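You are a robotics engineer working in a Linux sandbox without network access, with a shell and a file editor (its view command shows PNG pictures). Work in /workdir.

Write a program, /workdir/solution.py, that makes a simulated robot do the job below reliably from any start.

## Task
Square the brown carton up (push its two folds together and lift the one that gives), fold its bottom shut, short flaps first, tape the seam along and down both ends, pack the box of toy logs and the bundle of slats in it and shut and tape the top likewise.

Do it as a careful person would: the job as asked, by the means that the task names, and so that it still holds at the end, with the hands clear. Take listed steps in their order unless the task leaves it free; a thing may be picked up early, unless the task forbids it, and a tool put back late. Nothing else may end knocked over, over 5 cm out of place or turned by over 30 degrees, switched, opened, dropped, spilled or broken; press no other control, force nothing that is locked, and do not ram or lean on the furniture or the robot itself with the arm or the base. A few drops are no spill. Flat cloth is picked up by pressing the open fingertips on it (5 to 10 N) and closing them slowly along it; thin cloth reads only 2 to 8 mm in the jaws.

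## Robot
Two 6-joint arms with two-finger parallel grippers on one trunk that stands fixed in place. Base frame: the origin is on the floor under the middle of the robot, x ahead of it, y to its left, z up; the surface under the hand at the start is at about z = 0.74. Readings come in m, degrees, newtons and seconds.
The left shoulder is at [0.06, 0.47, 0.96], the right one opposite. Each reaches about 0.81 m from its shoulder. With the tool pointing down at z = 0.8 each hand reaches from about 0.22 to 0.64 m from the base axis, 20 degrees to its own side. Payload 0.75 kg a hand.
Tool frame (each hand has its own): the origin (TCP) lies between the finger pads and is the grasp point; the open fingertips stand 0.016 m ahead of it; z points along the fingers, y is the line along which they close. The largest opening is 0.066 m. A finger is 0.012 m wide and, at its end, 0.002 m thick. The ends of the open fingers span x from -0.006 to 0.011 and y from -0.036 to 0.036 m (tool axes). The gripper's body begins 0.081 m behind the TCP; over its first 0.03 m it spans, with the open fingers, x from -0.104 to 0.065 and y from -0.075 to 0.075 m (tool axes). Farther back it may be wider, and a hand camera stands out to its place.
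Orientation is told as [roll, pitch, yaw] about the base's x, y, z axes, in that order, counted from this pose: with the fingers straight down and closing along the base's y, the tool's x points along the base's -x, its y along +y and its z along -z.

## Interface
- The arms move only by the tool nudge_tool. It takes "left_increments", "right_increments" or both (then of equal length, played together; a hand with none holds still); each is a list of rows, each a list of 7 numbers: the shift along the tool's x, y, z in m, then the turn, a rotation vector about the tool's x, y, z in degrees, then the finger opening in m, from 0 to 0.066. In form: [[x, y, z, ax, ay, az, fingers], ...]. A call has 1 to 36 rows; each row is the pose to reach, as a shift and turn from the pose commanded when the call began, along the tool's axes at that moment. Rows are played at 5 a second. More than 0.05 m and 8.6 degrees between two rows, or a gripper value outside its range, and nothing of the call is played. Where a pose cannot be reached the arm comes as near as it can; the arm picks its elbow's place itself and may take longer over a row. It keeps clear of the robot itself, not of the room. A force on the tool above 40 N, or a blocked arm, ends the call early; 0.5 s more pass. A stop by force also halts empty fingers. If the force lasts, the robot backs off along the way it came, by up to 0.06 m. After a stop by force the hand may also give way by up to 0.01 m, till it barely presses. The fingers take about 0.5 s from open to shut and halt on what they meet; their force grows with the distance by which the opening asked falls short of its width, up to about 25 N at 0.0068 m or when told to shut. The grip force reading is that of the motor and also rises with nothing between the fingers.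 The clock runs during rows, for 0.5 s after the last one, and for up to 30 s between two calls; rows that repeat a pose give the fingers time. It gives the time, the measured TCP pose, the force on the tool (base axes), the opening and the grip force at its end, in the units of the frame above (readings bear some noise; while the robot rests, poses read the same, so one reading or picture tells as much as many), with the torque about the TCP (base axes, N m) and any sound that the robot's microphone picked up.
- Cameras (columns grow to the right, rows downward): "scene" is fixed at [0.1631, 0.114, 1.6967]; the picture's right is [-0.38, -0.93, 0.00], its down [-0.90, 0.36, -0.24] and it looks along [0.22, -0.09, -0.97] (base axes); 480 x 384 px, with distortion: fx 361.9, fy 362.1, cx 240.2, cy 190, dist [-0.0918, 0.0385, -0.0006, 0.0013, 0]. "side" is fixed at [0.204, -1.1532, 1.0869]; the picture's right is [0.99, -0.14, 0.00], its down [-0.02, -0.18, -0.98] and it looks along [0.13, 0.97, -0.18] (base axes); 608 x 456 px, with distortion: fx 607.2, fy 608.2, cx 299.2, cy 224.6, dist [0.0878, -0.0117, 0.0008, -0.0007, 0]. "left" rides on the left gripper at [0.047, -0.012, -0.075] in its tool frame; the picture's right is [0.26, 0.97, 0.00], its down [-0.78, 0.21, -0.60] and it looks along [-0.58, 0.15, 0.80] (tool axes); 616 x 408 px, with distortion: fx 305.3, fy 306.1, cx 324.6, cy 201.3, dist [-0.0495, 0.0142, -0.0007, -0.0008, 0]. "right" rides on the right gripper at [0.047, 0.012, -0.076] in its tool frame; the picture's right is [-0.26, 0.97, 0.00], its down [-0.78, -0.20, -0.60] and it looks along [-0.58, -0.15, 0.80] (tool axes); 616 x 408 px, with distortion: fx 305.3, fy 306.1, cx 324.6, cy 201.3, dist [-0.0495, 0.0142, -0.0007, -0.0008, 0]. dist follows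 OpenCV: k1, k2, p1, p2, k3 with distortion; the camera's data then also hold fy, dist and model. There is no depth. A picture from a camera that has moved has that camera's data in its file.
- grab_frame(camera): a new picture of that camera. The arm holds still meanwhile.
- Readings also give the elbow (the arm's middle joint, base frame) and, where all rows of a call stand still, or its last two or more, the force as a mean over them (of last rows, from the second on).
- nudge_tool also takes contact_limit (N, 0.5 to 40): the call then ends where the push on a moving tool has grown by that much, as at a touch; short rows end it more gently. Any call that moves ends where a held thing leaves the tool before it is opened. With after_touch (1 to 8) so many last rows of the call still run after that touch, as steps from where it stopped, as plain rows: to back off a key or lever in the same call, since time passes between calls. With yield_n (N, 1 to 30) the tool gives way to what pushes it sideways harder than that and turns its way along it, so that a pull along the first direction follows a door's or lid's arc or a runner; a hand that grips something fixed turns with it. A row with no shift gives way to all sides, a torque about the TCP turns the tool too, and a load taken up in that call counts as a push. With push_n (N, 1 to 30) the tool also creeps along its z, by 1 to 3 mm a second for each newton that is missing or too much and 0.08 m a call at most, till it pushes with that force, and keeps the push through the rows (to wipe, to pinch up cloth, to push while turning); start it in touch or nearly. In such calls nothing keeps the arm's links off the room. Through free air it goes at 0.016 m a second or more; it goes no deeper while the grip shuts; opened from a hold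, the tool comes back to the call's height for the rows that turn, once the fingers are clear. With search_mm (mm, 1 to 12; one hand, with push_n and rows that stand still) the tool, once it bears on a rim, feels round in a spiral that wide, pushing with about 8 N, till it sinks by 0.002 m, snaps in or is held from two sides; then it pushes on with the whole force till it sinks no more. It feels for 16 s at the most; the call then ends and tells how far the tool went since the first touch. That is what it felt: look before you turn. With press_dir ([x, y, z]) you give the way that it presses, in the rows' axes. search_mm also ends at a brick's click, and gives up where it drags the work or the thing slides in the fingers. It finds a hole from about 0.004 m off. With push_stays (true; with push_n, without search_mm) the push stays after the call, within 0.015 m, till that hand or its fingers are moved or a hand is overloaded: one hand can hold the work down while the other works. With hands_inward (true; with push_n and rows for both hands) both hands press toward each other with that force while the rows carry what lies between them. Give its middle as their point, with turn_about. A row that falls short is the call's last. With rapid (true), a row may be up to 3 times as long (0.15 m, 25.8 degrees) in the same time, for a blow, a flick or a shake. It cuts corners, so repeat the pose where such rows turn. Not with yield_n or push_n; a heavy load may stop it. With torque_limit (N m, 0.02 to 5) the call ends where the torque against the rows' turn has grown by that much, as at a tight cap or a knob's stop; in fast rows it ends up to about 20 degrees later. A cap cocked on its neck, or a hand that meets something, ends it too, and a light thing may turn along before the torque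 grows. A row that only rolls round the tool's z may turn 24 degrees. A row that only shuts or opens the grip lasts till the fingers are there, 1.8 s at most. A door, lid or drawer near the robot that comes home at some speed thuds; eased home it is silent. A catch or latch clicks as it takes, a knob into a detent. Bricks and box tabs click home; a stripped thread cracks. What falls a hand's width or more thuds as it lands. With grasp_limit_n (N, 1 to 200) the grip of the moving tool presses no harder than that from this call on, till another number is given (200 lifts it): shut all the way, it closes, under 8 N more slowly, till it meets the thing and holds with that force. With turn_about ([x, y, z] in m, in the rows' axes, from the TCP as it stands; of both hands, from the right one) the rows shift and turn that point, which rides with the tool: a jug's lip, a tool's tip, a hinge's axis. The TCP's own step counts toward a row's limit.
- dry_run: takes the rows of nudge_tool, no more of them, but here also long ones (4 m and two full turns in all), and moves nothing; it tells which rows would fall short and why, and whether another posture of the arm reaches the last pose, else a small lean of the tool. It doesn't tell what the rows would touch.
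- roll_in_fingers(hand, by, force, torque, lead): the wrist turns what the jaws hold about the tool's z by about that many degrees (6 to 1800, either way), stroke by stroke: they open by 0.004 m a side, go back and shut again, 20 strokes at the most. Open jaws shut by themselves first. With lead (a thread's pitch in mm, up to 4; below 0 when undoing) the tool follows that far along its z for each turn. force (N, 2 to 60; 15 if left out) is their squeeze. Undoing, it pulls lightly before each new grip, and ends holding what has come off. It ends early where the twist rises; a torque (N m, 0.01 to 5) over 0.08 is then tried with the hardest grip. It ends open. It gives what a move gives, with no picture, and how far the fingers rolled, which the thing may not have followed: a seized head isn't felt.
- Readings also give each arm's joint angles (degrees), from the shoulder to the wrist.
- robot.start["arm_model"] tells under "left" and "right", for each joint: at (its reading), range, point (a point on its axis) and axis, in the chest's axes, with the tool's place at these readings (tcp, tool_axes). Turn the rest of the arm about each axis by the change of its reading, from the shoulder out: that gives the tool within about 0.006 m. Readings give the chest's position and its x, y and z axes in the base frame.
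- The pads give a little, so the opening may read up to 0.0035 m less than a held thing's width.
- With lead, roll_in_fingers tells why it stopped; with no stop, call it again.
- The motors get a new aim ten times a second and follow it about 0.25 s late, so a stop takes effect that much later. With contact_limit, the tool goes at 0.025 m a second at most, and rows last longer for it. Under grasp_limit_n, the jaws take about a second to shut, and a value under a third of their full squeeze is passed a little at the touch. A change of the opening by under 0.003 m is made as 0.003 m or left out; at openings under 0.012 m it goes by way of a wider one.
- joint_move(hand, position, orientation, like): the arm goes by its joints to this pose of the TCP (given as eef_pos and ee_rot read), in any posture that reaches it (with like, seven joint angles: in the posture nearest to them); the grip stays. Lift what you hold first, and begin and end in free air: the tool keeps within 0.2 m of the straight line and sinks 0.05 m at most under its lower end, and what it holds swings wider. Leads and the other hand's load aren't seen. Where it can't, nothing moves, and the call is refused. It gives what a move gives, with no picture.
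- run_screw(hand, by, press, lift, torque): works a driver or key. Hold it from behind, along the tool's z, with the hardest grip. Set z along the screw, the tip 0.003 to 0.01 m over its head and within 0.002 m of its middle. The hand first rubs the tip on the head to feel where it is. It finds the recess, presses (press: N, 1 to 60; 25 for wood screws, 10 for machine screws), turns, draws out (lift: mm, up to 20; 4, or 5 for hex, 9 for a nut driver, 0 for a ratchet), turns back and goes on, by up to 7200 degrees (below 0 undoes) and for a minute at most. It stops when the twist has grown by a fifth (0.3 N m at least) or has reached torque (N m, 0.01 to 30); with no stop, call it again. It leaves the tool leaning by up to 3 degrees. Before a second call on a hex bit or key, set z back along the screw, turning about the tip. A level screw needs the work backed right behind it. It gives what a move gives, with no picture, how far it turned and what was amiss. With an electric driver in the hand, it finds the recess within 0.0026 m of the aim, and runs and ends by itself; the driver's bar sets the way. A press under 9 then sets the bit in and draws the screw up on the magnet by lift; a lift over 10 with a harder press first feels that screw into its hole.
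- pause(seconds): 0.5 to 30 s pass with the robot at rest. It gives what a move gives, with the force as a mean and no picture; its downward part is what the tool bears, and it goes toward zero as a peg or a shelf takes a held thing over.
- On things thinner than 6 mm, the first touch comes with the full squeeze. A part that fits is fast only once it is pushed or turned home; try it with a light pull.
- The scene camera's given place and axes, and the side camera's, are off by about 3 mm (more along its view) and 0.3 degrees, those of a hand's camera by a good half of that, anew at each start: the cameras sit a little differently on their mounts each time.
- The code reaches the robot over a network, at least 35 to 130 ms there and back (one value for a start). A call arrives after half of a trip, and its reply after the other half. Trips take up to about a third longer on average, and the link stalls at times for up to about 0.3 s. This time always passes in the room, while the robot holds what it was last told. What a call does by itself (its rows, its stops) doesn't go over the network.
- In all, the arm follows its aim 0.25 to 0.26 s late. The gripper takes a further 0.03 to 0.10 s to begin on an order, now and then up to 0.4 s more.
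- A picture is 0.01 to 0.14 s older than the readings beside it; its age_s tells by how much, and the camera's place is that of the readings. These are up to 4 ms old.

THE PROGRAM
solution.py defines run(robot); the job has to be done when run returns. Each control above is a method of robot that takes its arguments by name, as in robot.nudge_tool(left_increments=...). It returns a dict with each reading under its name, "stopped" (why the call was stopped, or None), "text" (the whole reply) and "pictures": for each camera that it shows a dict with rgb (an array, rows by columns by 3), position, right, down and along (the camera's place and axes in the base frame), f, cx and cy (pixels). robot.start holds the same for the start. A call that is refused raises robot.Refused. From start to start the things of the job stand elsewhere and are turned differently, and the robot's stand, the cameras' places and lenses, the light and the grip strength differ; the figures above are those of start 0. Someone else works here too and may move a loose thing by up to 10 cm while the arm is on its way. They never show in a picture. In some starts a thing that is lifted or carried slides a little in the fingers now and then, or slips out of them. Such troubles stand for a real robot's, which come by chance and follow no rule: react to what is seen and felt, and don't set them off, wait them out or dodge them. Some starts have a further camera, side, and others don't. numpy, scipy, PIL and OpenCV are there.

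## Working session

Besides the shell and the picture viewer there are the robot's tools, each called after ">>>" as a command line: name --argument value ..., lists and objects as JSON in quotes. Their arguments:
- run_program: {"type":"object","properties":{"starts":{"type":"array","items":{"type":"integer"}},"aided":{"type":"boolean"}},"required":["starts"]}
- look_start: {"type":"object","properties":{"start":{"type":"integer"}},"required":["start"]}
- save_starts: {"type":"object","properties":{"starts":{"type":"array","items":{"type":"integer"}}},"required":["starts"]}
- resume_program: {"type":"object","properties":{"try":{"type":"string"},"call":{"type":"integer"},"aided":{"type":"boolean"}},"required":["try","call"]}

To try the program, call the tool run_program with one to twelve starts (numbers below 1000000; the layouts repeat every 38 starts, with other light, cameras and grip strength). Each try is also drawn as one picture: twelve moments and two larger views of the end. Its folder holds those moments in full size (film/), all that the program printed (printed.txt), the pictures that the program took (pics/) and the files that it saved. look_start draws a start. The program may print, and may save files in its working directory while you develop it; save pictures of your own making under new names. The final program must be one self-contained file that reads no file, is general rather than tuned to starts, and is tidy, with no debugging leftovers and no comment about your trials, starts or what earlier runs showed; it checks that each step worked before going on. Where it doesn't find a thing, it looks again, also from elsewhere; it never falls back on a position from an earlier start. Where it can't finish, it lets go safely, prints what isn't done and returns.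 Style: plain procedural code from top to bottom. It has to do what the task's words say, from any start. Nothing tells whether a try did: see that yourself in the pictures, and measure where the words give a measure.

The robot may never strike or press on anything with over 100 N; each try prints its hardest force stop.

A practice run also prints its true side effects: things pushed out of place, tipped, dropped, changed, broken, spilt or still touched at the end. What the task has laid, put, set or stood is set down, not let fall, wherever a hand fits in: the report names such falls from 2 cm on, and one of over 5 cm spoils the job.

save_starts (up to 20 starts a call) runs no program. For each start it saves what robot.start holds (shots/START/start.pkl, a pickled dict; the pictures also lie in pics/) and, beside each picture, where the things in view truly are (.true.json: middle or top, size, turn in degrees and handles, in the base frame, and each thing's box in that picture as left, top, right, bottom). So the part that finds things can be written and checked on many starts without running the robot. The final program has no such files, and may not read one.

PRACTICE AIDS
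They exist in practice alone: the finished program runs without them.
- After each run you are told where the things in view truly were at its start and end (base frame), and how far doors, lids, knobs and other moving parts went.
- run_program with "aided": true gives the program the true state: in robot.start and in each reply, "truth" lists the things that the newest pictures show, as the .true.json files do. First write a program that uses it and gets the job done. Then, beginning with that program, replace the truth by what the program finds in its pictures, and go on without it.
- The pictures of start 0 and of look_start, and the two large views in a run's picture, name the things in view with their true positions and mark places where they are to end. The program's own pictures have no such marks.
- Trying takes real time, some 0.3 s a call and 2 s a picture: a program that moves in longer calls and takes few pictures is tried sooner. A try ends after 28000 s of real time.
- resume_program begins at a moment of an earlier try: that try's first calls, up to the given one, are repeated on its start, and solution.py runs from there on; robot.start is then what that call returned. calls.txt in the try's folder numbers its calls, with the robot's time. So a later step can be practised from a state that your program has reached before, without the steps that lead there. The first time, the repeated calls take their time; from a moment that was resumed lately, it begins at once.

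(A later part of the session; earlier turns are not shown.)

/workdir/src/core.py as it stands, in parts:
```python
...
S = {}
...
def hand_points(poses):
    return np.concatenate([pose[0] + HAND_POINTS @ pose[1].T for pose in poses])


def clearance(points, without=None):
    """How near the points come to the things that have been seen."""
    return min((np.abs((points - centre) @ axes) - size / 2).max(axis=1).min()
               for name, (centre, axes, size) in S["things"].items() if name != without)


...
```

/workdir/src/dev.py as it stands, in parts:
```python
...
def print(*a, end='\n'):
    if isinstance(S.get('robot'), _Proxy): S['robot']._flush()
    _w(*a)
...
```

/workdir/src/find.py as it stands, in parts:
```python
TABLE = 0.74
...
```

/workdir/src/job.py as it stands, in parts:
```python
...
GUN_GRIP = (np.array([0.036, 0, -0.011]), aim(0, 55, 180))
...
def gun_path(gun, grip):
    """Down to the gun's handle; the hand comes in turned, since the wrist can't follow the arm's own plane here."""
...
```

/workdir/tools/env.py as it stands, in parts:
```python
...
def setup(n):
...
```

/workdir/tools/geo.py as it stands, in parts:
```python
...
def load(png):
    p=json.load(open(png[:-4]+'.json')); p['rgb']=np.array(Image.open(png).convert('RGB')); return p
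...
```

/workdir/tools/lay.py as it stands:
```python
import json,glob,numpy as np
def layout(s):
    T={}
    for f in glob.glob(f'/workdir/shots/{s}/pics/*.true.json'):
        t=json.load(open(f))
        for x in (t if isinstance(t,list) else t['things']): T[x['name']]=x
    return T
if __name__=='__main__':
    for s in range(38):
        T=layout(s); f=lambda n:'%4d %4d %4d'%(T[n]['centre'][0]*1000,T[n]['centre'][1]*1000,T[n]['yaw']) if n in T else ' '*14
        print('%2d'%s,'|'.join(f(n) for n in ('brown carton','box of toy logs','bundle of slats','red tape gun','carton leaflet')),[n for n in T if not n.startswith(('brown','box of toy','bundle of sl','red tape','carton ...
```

```bash
cd /workdir; for s in 4 20 10; do echo S$s; grep -h -E "^(TRY|Trouble|--|\w*Error|Unfin)" runs/096_start$s/log.txt | cut -c1-220; done; grep -h "feel" runs/096_start4/log.txt | head -24 | tr '\n' ';'; cat tools/r5.py
```

```text
S4
-- drag_flat
TRY dz 0 rise [-0.4  1.1] 359.2(z2.5,9.1) 347.5(z2.4,9.8) 347.4(z2.5,9.5) 309.5(z11.4,56.6) bb=0 fb=0 lb=0 rb=0 lw=2 | C[ 424 -142  746] y77
TRY dz -2 rise [ 2.5 -1.2] 358.1(z4.1,6.8) 347.7(z2.5,7.6) 347.2(z4.4,7.2) 342.0(z3.7,51.6) bb=0 fb=0 lb=0 rb=0 lw=20 | C[ 423 -144  768] y78
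TRY dz 2 rise [-0.   2.9] 361.0(z2.6,11.2) 347.6(z2.5,11.5) 347.0(z3.3,11.1) 341.4(z2.7,55.9) bb=0 fb=0 lb=0 rb=0 lw=22 | C[ 422 -142  770] y77
TRY dz -4 rise [-1.  -2.9] 360.3(z2.4,5.7) 346.2(z2.4,6.3) 345.8(z2.6,6.4) 338.7(z2.6,49.8) bb=0 fb=0 lb=0 rb=0 lw=24 | C[ 420 -142  772] y77
TRY dz 4 rise [-0.7  4.9] 360.6(z2.5,11.8) 346.0(z2.5,13.6) 345.4(z2.3,13.7) 338.7(z2.5,57.9) bb=0 fb=0 lb=0 rb=0 lw=26 | C[ 418 -144  774] y77
TRY dz 6 rise [1.3 6.8] 358.6(z3.4,13.6) 345.7(z2.5,14.9) 345.3(z3.6,14.4) 338.2(z4.9,59.2) bb=0 fb=0 lb=0 rb=0 lw=27 | C[ 416 -146  776] y78
S20
TRY dz 0 rise [0.9 4.4] 358.8(z4.3,11.7) 347.3(z4.1,12.4) 347.3(z4.5,12.4) 342.3(z4.1,57.7) bb=0 fb=0 lb=0 rb=-0 lw=21 | C[456 -75 769] y73
TRY dz -2 rise [5.5 2.4] 358.6(z8.3,11.1) 342.7(z9.1,9.1) 337.2(z10.4,9.8) 310.6(z17.7,57.2) bb=0 fb=0 lb=0 rb=-0 lw=7 | C[456 -63 772] y74
TRY dz 2 rise [16.   7.8] 360.6(z20.1,14.7) 341.5(z19.3,15.7) 323.7(z19.5,19.5) 307.1(z24.2,65.8) bb=0 fb=0 lb=0 rb=0 lw=4 | C[461 -46 748] y75 logs[428 183 761  10   0]
TRY dz -4 rise [12.4  0.5] 359.0(z15.7,9.3) 339.8(z15.6,9.7) 323.3(z14.6,11.9) 305.8(z21.8,59.4) bb=0 fb=0 lb=0 rb=-0 lw=2 | C[464 -29 746] y77 logs[425 197 761   9   0]
TRY dz 4 rise [14.7  8.2] 359.8(z18.4,14.9) 340.4(z18.9,16.5) 324.8(z19.4,20.2) 307.9(z23.7,67.0) bb=0 fb=0 lb=0 rb=-0 lw=3 | C[466 -22 748] y78 logs[421 205 761  13   0]
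TRY dz 6 rise [19.2 10.3] 359.8(z24.5,18.4) 341.7(z23.1,19.2) 325.9(z22.5,21.9) 307.3(z27.8,68.1) bb=0 fb=0 lb=0 rb=-0 lw=2 | C[466 -19 747] y78
S10
TRY dz 0 rise [ 1.8 12.9] 358.1(z5.4,21.2) 340.5(z4.9,21.4) 322.6(z8.4,21.2) 307.6(z15.5,68.1) bb=0 fb=0 lb=0 rb=-0 lw=2 | C[ 487 -131  746] y90 leaflet[ 791 -130  873  -90    0]
TRY dz -2 rise [-1.4 10.2] 359.3(z2.2,18.1) 340.9(z1.4,18.0) 324.5(z7.0,18.7) 309.3(z12.1,64.8) bb=0 fb=0 lb=0 rb=-0 lw=2 | C[ 486 -140  746] y91
TRY dz 2 rise [ 0.4 13.9] 358.4(z3.3,21.7) 339.4(z4.4,23.8) 323.6(z12.3,23.5) 308.9(z13.1,70.0) bb=0 fb=0 lb=0 rb=-0 lw=2 | C[ 486 -141  746] y92 gun[ 505 -423  769   -2    0]
TRY dz -4 rise [5.5 8.2] 357.8(z8.9,17.0) 340.3(z9.3,17.4) 323.2(z17.8,18.6) 304.8(z18.9,63.2) bb=0 fb=0 lb=0 rb=-0 lw=2 | C[ 484 -136  746] y91
TRY dz 4 rise [-0.6 14.7] 357.8(z3.3,22.9) 342.1(z3.3,23.3) 323.4(z9.3,23.8) 308.0(z12.6,69.8) bb=0 fb=0 lb=0 rb=-0 lw=2 | C[ 484 -140  746] y92
TRY dz 6 rise [ 5.1 15.9] 358.9(z7.5,24.6) 341.4(z8.0,25.8) 323.9(z14.8,27.9) 307.4(z16.9,69.7) bb=0 fb=0 lb=0 rb=-0 lw=2 | C[ 484 -140  746] y92
   feel 9 5.4 8.9;   feel 7 3.2 6.6;   feel 5 1.9 3.6;   feel 3 -0.6 2.3;   feel 1 -0.4 1.1;   feel -1 -0.6 1.1;   feel 9 6.0 9.3;   feel 7 4.9 6.7;   feel 5 2.2 3.8;   feel 3 2.5 2.6;   feel 1 2.4 0.9;   feel -1 2.2 0.8;   feel 9 5.5 8.6;   feel 7 2.7 6.3;   feel 5 1.6 4.5;   feel 3 -0.1 3.0;   feel 1 -0.0 1.8;   feel -1 -0.1 0.7;   feel -3 -0.2 0.9;   feel 9 8.2 9.1;   feel 7 5.2 5.9;   feel 5 4.1 4.7;   feel 3 0.8 2.9;   feel 1 -0.8 1.8;from env import *
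import time,json
FR=json.load(open('front.json'))
def spare_of(flat):
    o=[]
    for h in HANDS:
        P=squaring_path(h,flat); P2=P+[shifted(P[1],-UP*0.004*(h=='right'))]
        o.append(near(hand_points(P2))+' '+room(h,P)[:6])
    return o
for n in range(38):
    T,flat=setup(n); far=ramp(FR[str(n)][0],0.265,0.3); S['work']=partway(*TAPING_PLACES,far)
    ok=can_square(flat,0); o=''
    if not ok:
        t0=time.time()
        try:
            g=better_place(flat); o='-> %s %.0f'%(mm(g[0]-flat[0])[:2],g[1])+' '+' '.join(room(h,[dragging_pose(h,flat,120),dragging_pose(h,flat,12),dragging_pose(h,g,12)])[:6] for h in HANDS)
        except Unfinished as e: o=str(e)
        o+=' %.0fs'%(time.time()-t0)
    print(n,mm(flat[0][:2]),int(flat[1]),far,ok,*spare_of(flat),o)
```

```bash
cd /workdir; for s in 4 33 9 7 15 18; do echo S$s; grep -h -o -E "(gun|logs|slats)\[[^]]*\]" runs/089_start$s/log.txt | head -14 | tr '\n' ' '; echo; done; cd tools; cat > r7.py <<'E'
from env import *
setup(2)
for k in list(S['things']):
    if k not in('deck',): S['things'].pop(k)
def ok(gun):
    try: p=gun_path(gun,GUN_GRIP)
    except Unfinished: return ' X '
    c=clearance(hand_points(p))
    return ' . ' if c>0.004 else ' d '
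for hd in (-40,-20,0,20,40):
    print('heading',hd)
    for y in (-.26,-.32,-.38,-.44,-.5,-.56):
        print('%5.2f'%y,''.join(ok((np.array([x,y,TABLE+.029]),hd)) for x in np.arange(.24,.63,.03)))
print(np.arange(.24,.63,.03))
E
python3 r7.py
```

```text
S4
logs[ 419  133  761 -147    0] slats[667 146 755 178   0] gun[ 462 -408  769   -1    0] gun[ 529 -349 1068  131   90] gun[ 519 -341 1109  136   88] gun[ 459 -405  769    0    0] logs[ 364 -111  768  -64    0] slats[581 141 755 178   0] slats[ 364 -109  804  117    0] logs[ 369 -152  768  -45    0] slats[ 368 -150  804  136    0] logs[ 362 -152  768  -46    0] slats[ 361 -150  804  134    0] gun[ 541 -337  996  135   90] 
S33
logs[444 103 761 157   0] slats[643 160 755  32   0] gun[ 443 -438  769   -6    0] gun[ 537 -350 1065  134   89] gun[ 529 -339 1105  132   90] gun[ 440 -436  769   -7    0] logs[ 375 -109  768  115    0] slats[563 166 755  32   0] slats[ 377 -110  805  -64    0] logs[ 373 -155  768  134    0] slats[ 375 -154  805  -45    0] logs[ 367 -156  768  133    0] slats[ 369 -156  804  -46    0] logs[ 363 -153  768  133    0] 
S9
logs[404 237 761   0   0] slats[434 170 755   3   0] gun[ 435 -359  769   -8    0] gun[ 429 -372  769  -12    0] gun[ 415 -385  769  -18    0] gun[ 406 -396  769  -19    0] gun[ 397 -399  769  -18    0] 
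S7
logs[344 132 761 112   0] slats[537 120 755 -79   0] gun[ 506 -455  769    3    0] gun[ 542 -337 1066  140   88] logs[389 159 761 148   0] gun[ 526 -330 1096  150   86] gun[ 503 -445  769    6    0] logs[ 370 -104  769  116    1] slats[ 370 -105  805  -65    1] logs[ 371 -148  769  135    1] slats[ 371 -150  805  -45    1] logs[ 366 -146  768  133    0] slats[ 366 -147  804  -47    0] logs[ 361 -144  768  133    0] 
S15
logs[375 195 761 173   0] slats[575 217 755 176   0] gun[ 438 -400  769   -7    0] gun[ 559 -342 1067  142   88] gun[ 443 -397  769   -7    0] gun[ 555 -346 1064  140   88] gun[ 443 -401  769   -9    0] gun[ 551 -339 1064  141   88] gun[ 436 -395  769   -4    0] gun[ 558 -345 1066  141   88] gun[ 540 -337 1096  158   83] gun[ 444 -397  769   -8    0] gun[ 554 -348 1065  138   88] gun[ 537 -341 1096  160   83] 
S18
logs[351 155 761 -19   0] slats[ 510  150  755 -150    0] gun[ 426 -445  769   -7    0] gun[ 553 -332 1067  139   89] gun[ 436 -447  769  -11    0] logs[ 365 -102  769  -63    1] slats[ 532  144  755 -153    0] slats[ 363 -103  805  117    1] logs[ 367 -147  769  -43    1] slats[ 365 -148  805  136    1] logs[ 362 -146  768  -44    0] gun[ 552 -332  992  146   87] logs[ 358 -143  768  -44    0] slats[ 357 -144  804  136    0] 
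heading -40
-0.26  d  d  d  .  .  .  .  .  .  .  .  .  .  . 
-0.32  d  d  d  .  .  .  .  .  .  .  .  .  .  . 
-0.38  d  d  d  .  .  .  .  .  .  .  .  .  .  . 
-0.44  d  d  d  .  .  .  .  .  .  .  .  .  .  . 
-0.50  d  d  d  .  .  .  .  .  .  .  .  .  .  . 
-0.56  d  d  d  .  .  .  .  .  .  .  .  .  .  . 
heading -20
-0.26  d  d  d  .  .  .  .  .  .  .  .  .  .  . 
-0.32  d  d  d  .  .  .  .  .  .  .  .  .  .  . 
-0.38  d  d  d  .  .  .  .  .  .  .  .  .  .  . 
-0.44  d  d  d  .  .  .  .  .  .  .  .  .  .  . 
-0.50  d  d  d  .  .  .  .  .  .  .  .  .  .  . 
-0.56  d  d  d  .  .  .  .  .  .  .  .  .  .  . 
heading 0
-0.26  d  d  d  .  .  .  .  .  .  .  .  .  .  . 
-0.32  d  d  d  .  .  .  .  .  .  .  .  .  .  . 
-0.38  d  d  d  .  .  .  .  .  .  .  .  .  .  . 
-0.44  d  d  d  .  .  .  .  .  .  .  .  .  .  . 
-0.50  d  d  d  .  .  .  .  .  .  .  .  .  .  . 
-0.56  d  d  d  .  .  .  .  .  .  .  .  .  .  . 
heading 20
-0.26  d  d  d  .  .  .  .  .  .  .  .  .  .  . 
-0.32  d  d  d  .  .  .  .  .  .  .  .  .  .  . 
-0.38  d  d  d  .  .  .  .  .  .  .  .  .  .  . 
-0.44  d  d  d  .  .  .  .  .  .  .  .  .  .  . 
-0.50  d  d  d  .  .  .  .  .  .  .  .  .  .  . 
-0.56  d  d  d  .  .  .  .  .  .  .  .  .  .  . 
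heading 40
-0.26  d  d  d  .  .  .  .  .  .  .  .  .  .  . 
-0.32  d  d  d  .  .  .  .  .  .  .  .  .  .  . 
-0.38  d  d  d  .  .  .  .  .  .  .  .  .  .  . 
-0.44  d  d  d  .  .  .  .  .  .  .  .  .  .  . 
-0.50  d  d  d  .  .  .  .  .  .  .  .  .  .  . 
-0.56  d  d  d  .  .  .  .  .  .  .  .  .  .  . 
[0.24 0.27 0.3  0.33 0.36 0.39 0.42 0.45 0.48 0.51 0.54 0.57 0.6  0.63]
```

```bash
cd /workdir; for s in 7 4 15 18; do echo S$s; grep -h -n -E -B7 -A1 "^Trouble" runs/089_start$s/log.txt | grep -v "^--$" | cut -c1-230 | head -34; done
```

```text
S7
309-  FIND carton92 pics 302-303 [66/0/0 95/0/0] 1.1s -> [ 357 -134] y132 w91 f[91 90 90] err[4 0] 0.7 || bt=90 ft=90 lt=90 rt=90 lw=89 | C[ 353 -134  787] y131 logs[ 366 -146  768  133    0] slats[ 366 -147  804  -47    0]
310--- take_gun
311-#304 t626 | r [459 -391 1151] e[-1 -1 1] a0.2 F[0 0 -5] w63.7
312-#305 t628 | r [478 -470 1165] e[0 0 0] a0.5 F[9 0 6] w63.7
313-#306 t635 | r [477 -472 1166] e[-1 -2 0] a0.2 F[2 1 0] w63.7
314-#307 t638 | r [409 -183 939] e[2 0 1] a0.5 F[-7 -4 -1] w63.7
315-  FIND gun pics 308-309 [81/0/0 4/4/0] -> [265 120] y-79 err[-146  592] -85.2
316:Trouble: the right hand can't reach the tape gun's place
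317--- let_go
338-#333 t675 | r [449 -455 942] e[0 1 4] a0.9 F[-5 1 0] w63.7
339-#334 t678 | r [452 -467 759] e[0 1 1] a0.3 F[-6 -1 5] w63.7
340-#335 t680 | r [454 -468 758] e[1 0 0] a0.3 F[-5 -1 4] w21.8
341-#336 t685 | r [449 -457 1038] e[0 -1 0] a0.3 F[2 -1 -10] w21.7
342--- tape_seam
343-#337 REFUSED joint_move it found no way there; nothing moved
344-#338 REFUSED joint_move it found no way there; nothing moved
345:Trouble: the right arm finds no way to [ 0.554 -0.338  1.058]
346--- let_go
S4
311->> (140, 50, 15) |  | read [140   1  50]
312-#292 t635 | r [546 -327 1101] e[-1 0 -1] a0.3 F[-11  1 -8] w21.6
313-  GRIP pic 294 [ 31   2 -11] [0.  2.4 0.3] true: pry -0.9 piv -0.0 roller err [3 5 0] bt=90 ft=90 lt=90 rt=90 lw=92 | C[ 350 -138  787] y135 gun[ 531 -329 1039  139   88]
314-#295 t640 | l [231 -9 971] e[0 1 -1] a0.1 F[2 -10  0] w66.0
315--- lay_gun_down
316-#296 t646 | r [398 -433 1037] e[1 1 -1] a0.4 F[9 3 -1] w21.6
317-#297 t649 | r [398 -432 953] e[0 0 0] a0.1 F[-1 -1 -2] w0.0 heard: thud stopped in row 7 (right hand): the held thing left the tool; the commanded pose is now the measured one
318:Trouble: stopped in row 7 (right hand): the held thing left the tool; the commanded pose is now the measured one
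319--- let_go
S15
115-#114 t229 | r [581 -330 947] e[4 -9 3] a2.6 F[18 -6 -7] w22.6
116->> (-101, -39, -56) |  | read [-113    0  -43]
117-#115 t237 | r [522 -268 1090] e[-1 1 0] a0.3 F[13 0 -2] w22.1 heard: rip
118-#116 t240 | r [493 -242 1092] e[3 -5 1] a1.1 F[13 1 -2] w22.1
119->> (-94, 0, -10) | rip | read [-103    0    0]
120-#117 t244 | r [442 -194 1090] e[16 -19  1] a8.6 F[19 -5 -2] w28.6
121->> (-5, -2, -10) |  | read [-57  -1  -9]
122:Trouble: the tape hasn't taken hold
123--- let_go
192-#186 t355 | r [577 -338 948] e[6 -11  3] a2.7 F[17 -8 -8] w22.6
193->> (-98, -39, -56) |  | read [-113    0  -43]
194-#187 t363 | r [520 -275 1092] e[0 1 1] a0.3 F[12 1 -1] w22.3
195-#188 t366 | r [491 -247 1093] e[2 -4 2] a1.2 F[12 -1 0] w22.3
196->> (-94, 0, -10) |  | read [-101    0    0]
197-#189 t370 | r [441 -199 1091] e[15 -18  2] a8.4 F[19 -6 -2] w28.7
198->> (-5, -2, -10) |  | read [-56  -1  -9]
199:Trouble: the tape hasn't taken hold
200--- let_go
254-#241 t454 | r [573 -333 948] e[6 -11  3] a2.6 F[17 -8 -8] w22.6
255->> (-98, -39, -56) |  | read [-113    1  -43]
256-#242 t462 | r [519 -273 1090] e[0 0 1] a0.2 F[12 0 -2] w22.3 heard: rip, rip
257-#243 t465 | r [487 -243 1094] e[3 -4 1] a1.5 F[13 1 -1] w22.1
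258->> (-94, 0, -10) | rip, rip | read [-104    1   -1]
259-#244 t469 | r [438 -195 1092] e[17 -19  2] a8.6 F[20 -6 -2] w29.3
260->> (-5, -2, -10) |  | read [-58   0  -9]
261:Trouble: the tape hasn't taken hold
262--- let_go
263-#245 t471 | r [430 -202 1113] e[0 0 -1] a0.1 F[2 -2 6] w26.0 stopped in row 3 (right hand): the arm was blocked; the commanded pose is now the measured one
264:Trouble while letting go: stopped in row 3 (right hand): the arm was blocked; the commanded pose is now the measured one
265--- let_go
266-#246 t472 | r [427 -212 1113] e[4 -2 -16] a2.1 F[3 1 -7] w25.0
267-#247 t475 | l [302 -87 1054] e[-1 -1 -6] a0.3 F[0 2 -6] w66.0
268--- lay_gun_down
269-#248 t479 | r [372 -412 1019] e[-6  4 -16] a3.3 F[6 6 -4] w21.6 heard: snap
S18
94-#98 t205 | r [576 -338 945] e[3 -8 2] a1.8 F[18 -6 -7] w21.9 heard: rip
95->> (-113, -39, -56) | rip | read [-123   -2  -42]
96-#99 t213 | r [517 -276 1085] e[2 -2 1] a0.5 F[13 -1 -1] w22.4 heard: rip
97-#100 t216 | r [484 -246 1103] e[3 -7 16] a3.0 F[10 -3 7] w22.1 heard: rip
98->> (-94, 0, -10) | riprip | read [-107    5   13]
99-#101 t220 | r [430 -192 1111] e[13 -15 25] a9.3 F[17 -3 11] w28.9
100->> (-5, -2, -10) |  | read [-50  11  15]
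101:Trouble: the tape hasn't taken hold
102--- let_go
193-#191 t401 | l [477 181 968] e[-1 1 0] a0.2 F[-7 8 -2] w65.6
194-#192 t403 | l [467 125 868] e[0 1 2] a0.2 F[-7 9 1] w65.6
195-  FIND slats pics 193-194 [97/0/0 69/9/0] -> [521 150] y30 err[ 8 -3] -0.2
196-#195 t404 | l [501 139 810] e[0 0 0] a0.1 F[-8 8 2] w65.6
197-#196 t406 | l [521 150 772] e[0 0 0] a0.1 F[-8 8 4] w65.6
198-#197 t408 | l [522 149 773] e[1 0 1] a0.4 F[-6 5 3] w31.6
199-#198 t410 | l [506 160 875] e[0 0 0] a0.1 F[-4 5 -1] w0.0 stopped in row 6 (left hand): the held thing left the tool; the commanded pose is now the measured one
200:Trouble: stopped in row 6 (left hand): the held thing left the tool; the commanded pose is now the measured one
201--- let_go
274-#271 t560 | r [586 -331 875] e[6 -8 2] a1.6 F[17 -6 -8] w21.9 heard: rip
275->> (-113, -39, -56) | rip | read [-124    1  -41]
276-#272 t567 | r [523 -269 1013] e[2 -2 -2] a0.7 F[13 -1 -4] w22.1 heard: snap, rip
277-#273 t570 | r [491 -238 1017] e[5 -5 -2] a1.7 F[13 1 -4] w21.9
278->> (-94, 0, -10) | snap, rip | read [-106   -1   -4]
279-#274 t574 | r [437 -186 1016] e[15 -15  0] a7.9 F[21 -3 -6] w31.6
280->> (-5, -2, -10) |  | read [-51   1 -10]
281:Trouble: the tape hasn't taken hold
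282--- let_go
458-  GRIP pic 428 [ 38   2 -18] [0.1 8.6 0.7] true: pry -3.0 piv -0.7 roller err [-10  10  -1] bt=53 ft=72 lt=88 rt=89 lw=91 | C[370 -52 787] y93 logs[365 -60 768 -87   0] slats[362 -57 804  92   0] gun[ 537 -325 1021  151   86]
459-#429 t898 | l [236 -15 972] e[1 0 0] a0.3 F[2 -7 -3] w65.9
460--- lay_gun_down
461-#430 t904 | r [372 -467 1028] e[1 0 -3] a0.6 F[8 3 -3] w18.6
462-#431 t908 | r [374 -453 789] e[0 1 -2] a0.4 F[-3 0 3] w18.6
463-#432 t910 | r [375 -455 754] e[1 0 1] a0.5 F[-9 1 14] w18.6
464-#433 t911 | r [376 -455 754] e[0 0 0] a0.1 F[-2 0 -3] w39.4 stopped in row 2 (right hand): the force on the tool passed its limit at 40 N (the readings are from after the stop); the commanded pose is now the measured one
```

```bash
cd /workdir; cat > tools/jm.py <<'E'
import sys,pickle,glob,numpy as np
for d in sys.argv[1:]:
    L=pickle.load(open(d+'/log.pkl','rb')); last=None; print(d)
    for e in L:
        r=e['reply']
        if 'right_joint angles' not in r: continue
        q=np.round(np.delete(r['right_joint angles'],2)).astype(int)
        if e['name']=='joint_move' and e['kw']['hand']=='right' and e['n']>30: print('  ',e['n'],last,'->',q,'w%.0f'%(r['right_gripper_width']*1000))
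        last=q
E
python3 tools/jm.py runs/089_start7 runs/089_start5; python3 - <<'E'
import pickle,numpy as np
L=pickle.load(open('/workdir/runs/089_start7/log.pkl','rb'))
for e in L:
    if 330<=e['n']<=362 and 'right_joint angles' in e['reply']: print(e['n'],e['name'],np.round(np.delete(e['reply']['right_joint angles'],2)).astype(int),np.round(e['reply']['right_eef_pos'],2))
E
```

```text
runs/089_start7
   74 [ 3 17 94 76 86  5] -> [  7  16  54  11 114 -92] w66
   76 [  7  16  54  11 114 -92] -> [  7  16  54  11 114 -92] w66
   81 [  7  15  54  11 114 -92] -> [  7  15  54  11 114 -92] w66
   85 [  7  15  54  11 114 -92] -> [  7  15  54  11 114 -92] w66
   200 [  6  16  50  11 117 -92] -> [ 12  39  54  45 114  67] w66
   313 [ 24   7  88  36  76 106] -> [  7  14  53  11 115 -92] w64
   332 [   3   -6  129  -22   28 -142] -> [  -8   -5  127 -141  -30  -60] w64
runs/089_start5
   147 [  7  14  54   8 114 -98] -> [ 11  31  68  42 107  59] w66
332 joint_move [  -8   -5  127 -141  -30  -60] [ 0.46 -0.46  0.95]
333 nudge_tool [  -8   -5  127 -141  -30  -60] [ 0.46 -0.46  0.95]
334 nudge_tool [  -3   26  136  -16  -15 -168] [ 0.45 -0.47  0.75]
335 nudge_tool [  -3   26  135  -14  -15 -170] [ 0.45 -0.48  0.75]
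336 nudge_tool [  -8  -12  114 -153  -48  -44] [ 0.46 -0.46  1.04]
339 nudge_tool [  -9  -14  112 -154  -52  -43] [ 0.45 -0.46  1.07]
340 nudge_tool [  -9  -14  111 -154  -53  -42] [ 0.45 -0.46  1.07]
341 nudge_tool [ -1  -7  85   2  72 -42] [ 0.48 -0.47  1.16]
342 nudge_tool [  0  -7  84   2  72 112] [ 0.48 -0.47  1.16]
343 nudge_tool [-14 -15 123  49  43 113] [ 0.45 -0.46  1.04]
344 nudge_tool [ -6  22 142 165  35   8] [ 0.46 -0.48  0.8 ]
345 nudge_tool [ -6  31 141 168  42   4] [ 0.46 -0.48  0.76]
346 nudge_tool [-14  -4 135  78  32  80] [ 0.45 -0.46  0.94]
347 nudge_tool [-1 -8 84  2 72 81] [ 0.48 -0.47  1.16]
348 nudge_tool [  0  -8  84   2  72 -93] [ 0.47 -0.47  1.17]
349 nudge_tool [  7  15  53  11 115 -93] [ 0.46 -0.39  1.15]
350 nudge_tool [  7  15  52  11 115 -93] [ 0.46 -0.39  1.15]
354 nudge_tool [  7  15  52  11 115 -93] [ 0.46 -0.39  1.15]
355 nudge_tool [  7  15  52  11 115 -93] [ 0.46 -0.39  1.15]
357 nudge_tool [  7  15  52  11 115 -93] [ 0.46 -0.39  1.15]
358 nudge_tool [  12   33   68   26   94 -120] [ 0.49 -0.29  0.94]
359 nudge_tool [  12   39   75   27   83 -125] [ 0.49 -0.29  0.86]
361 nudge_tool [  12   34   68   26   94 -120] [ 0.49 -0.29  0.94]
362 nudge_tool [  12   34   68   26   94 -120] [ 0.49 -0.29  0.95]
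```

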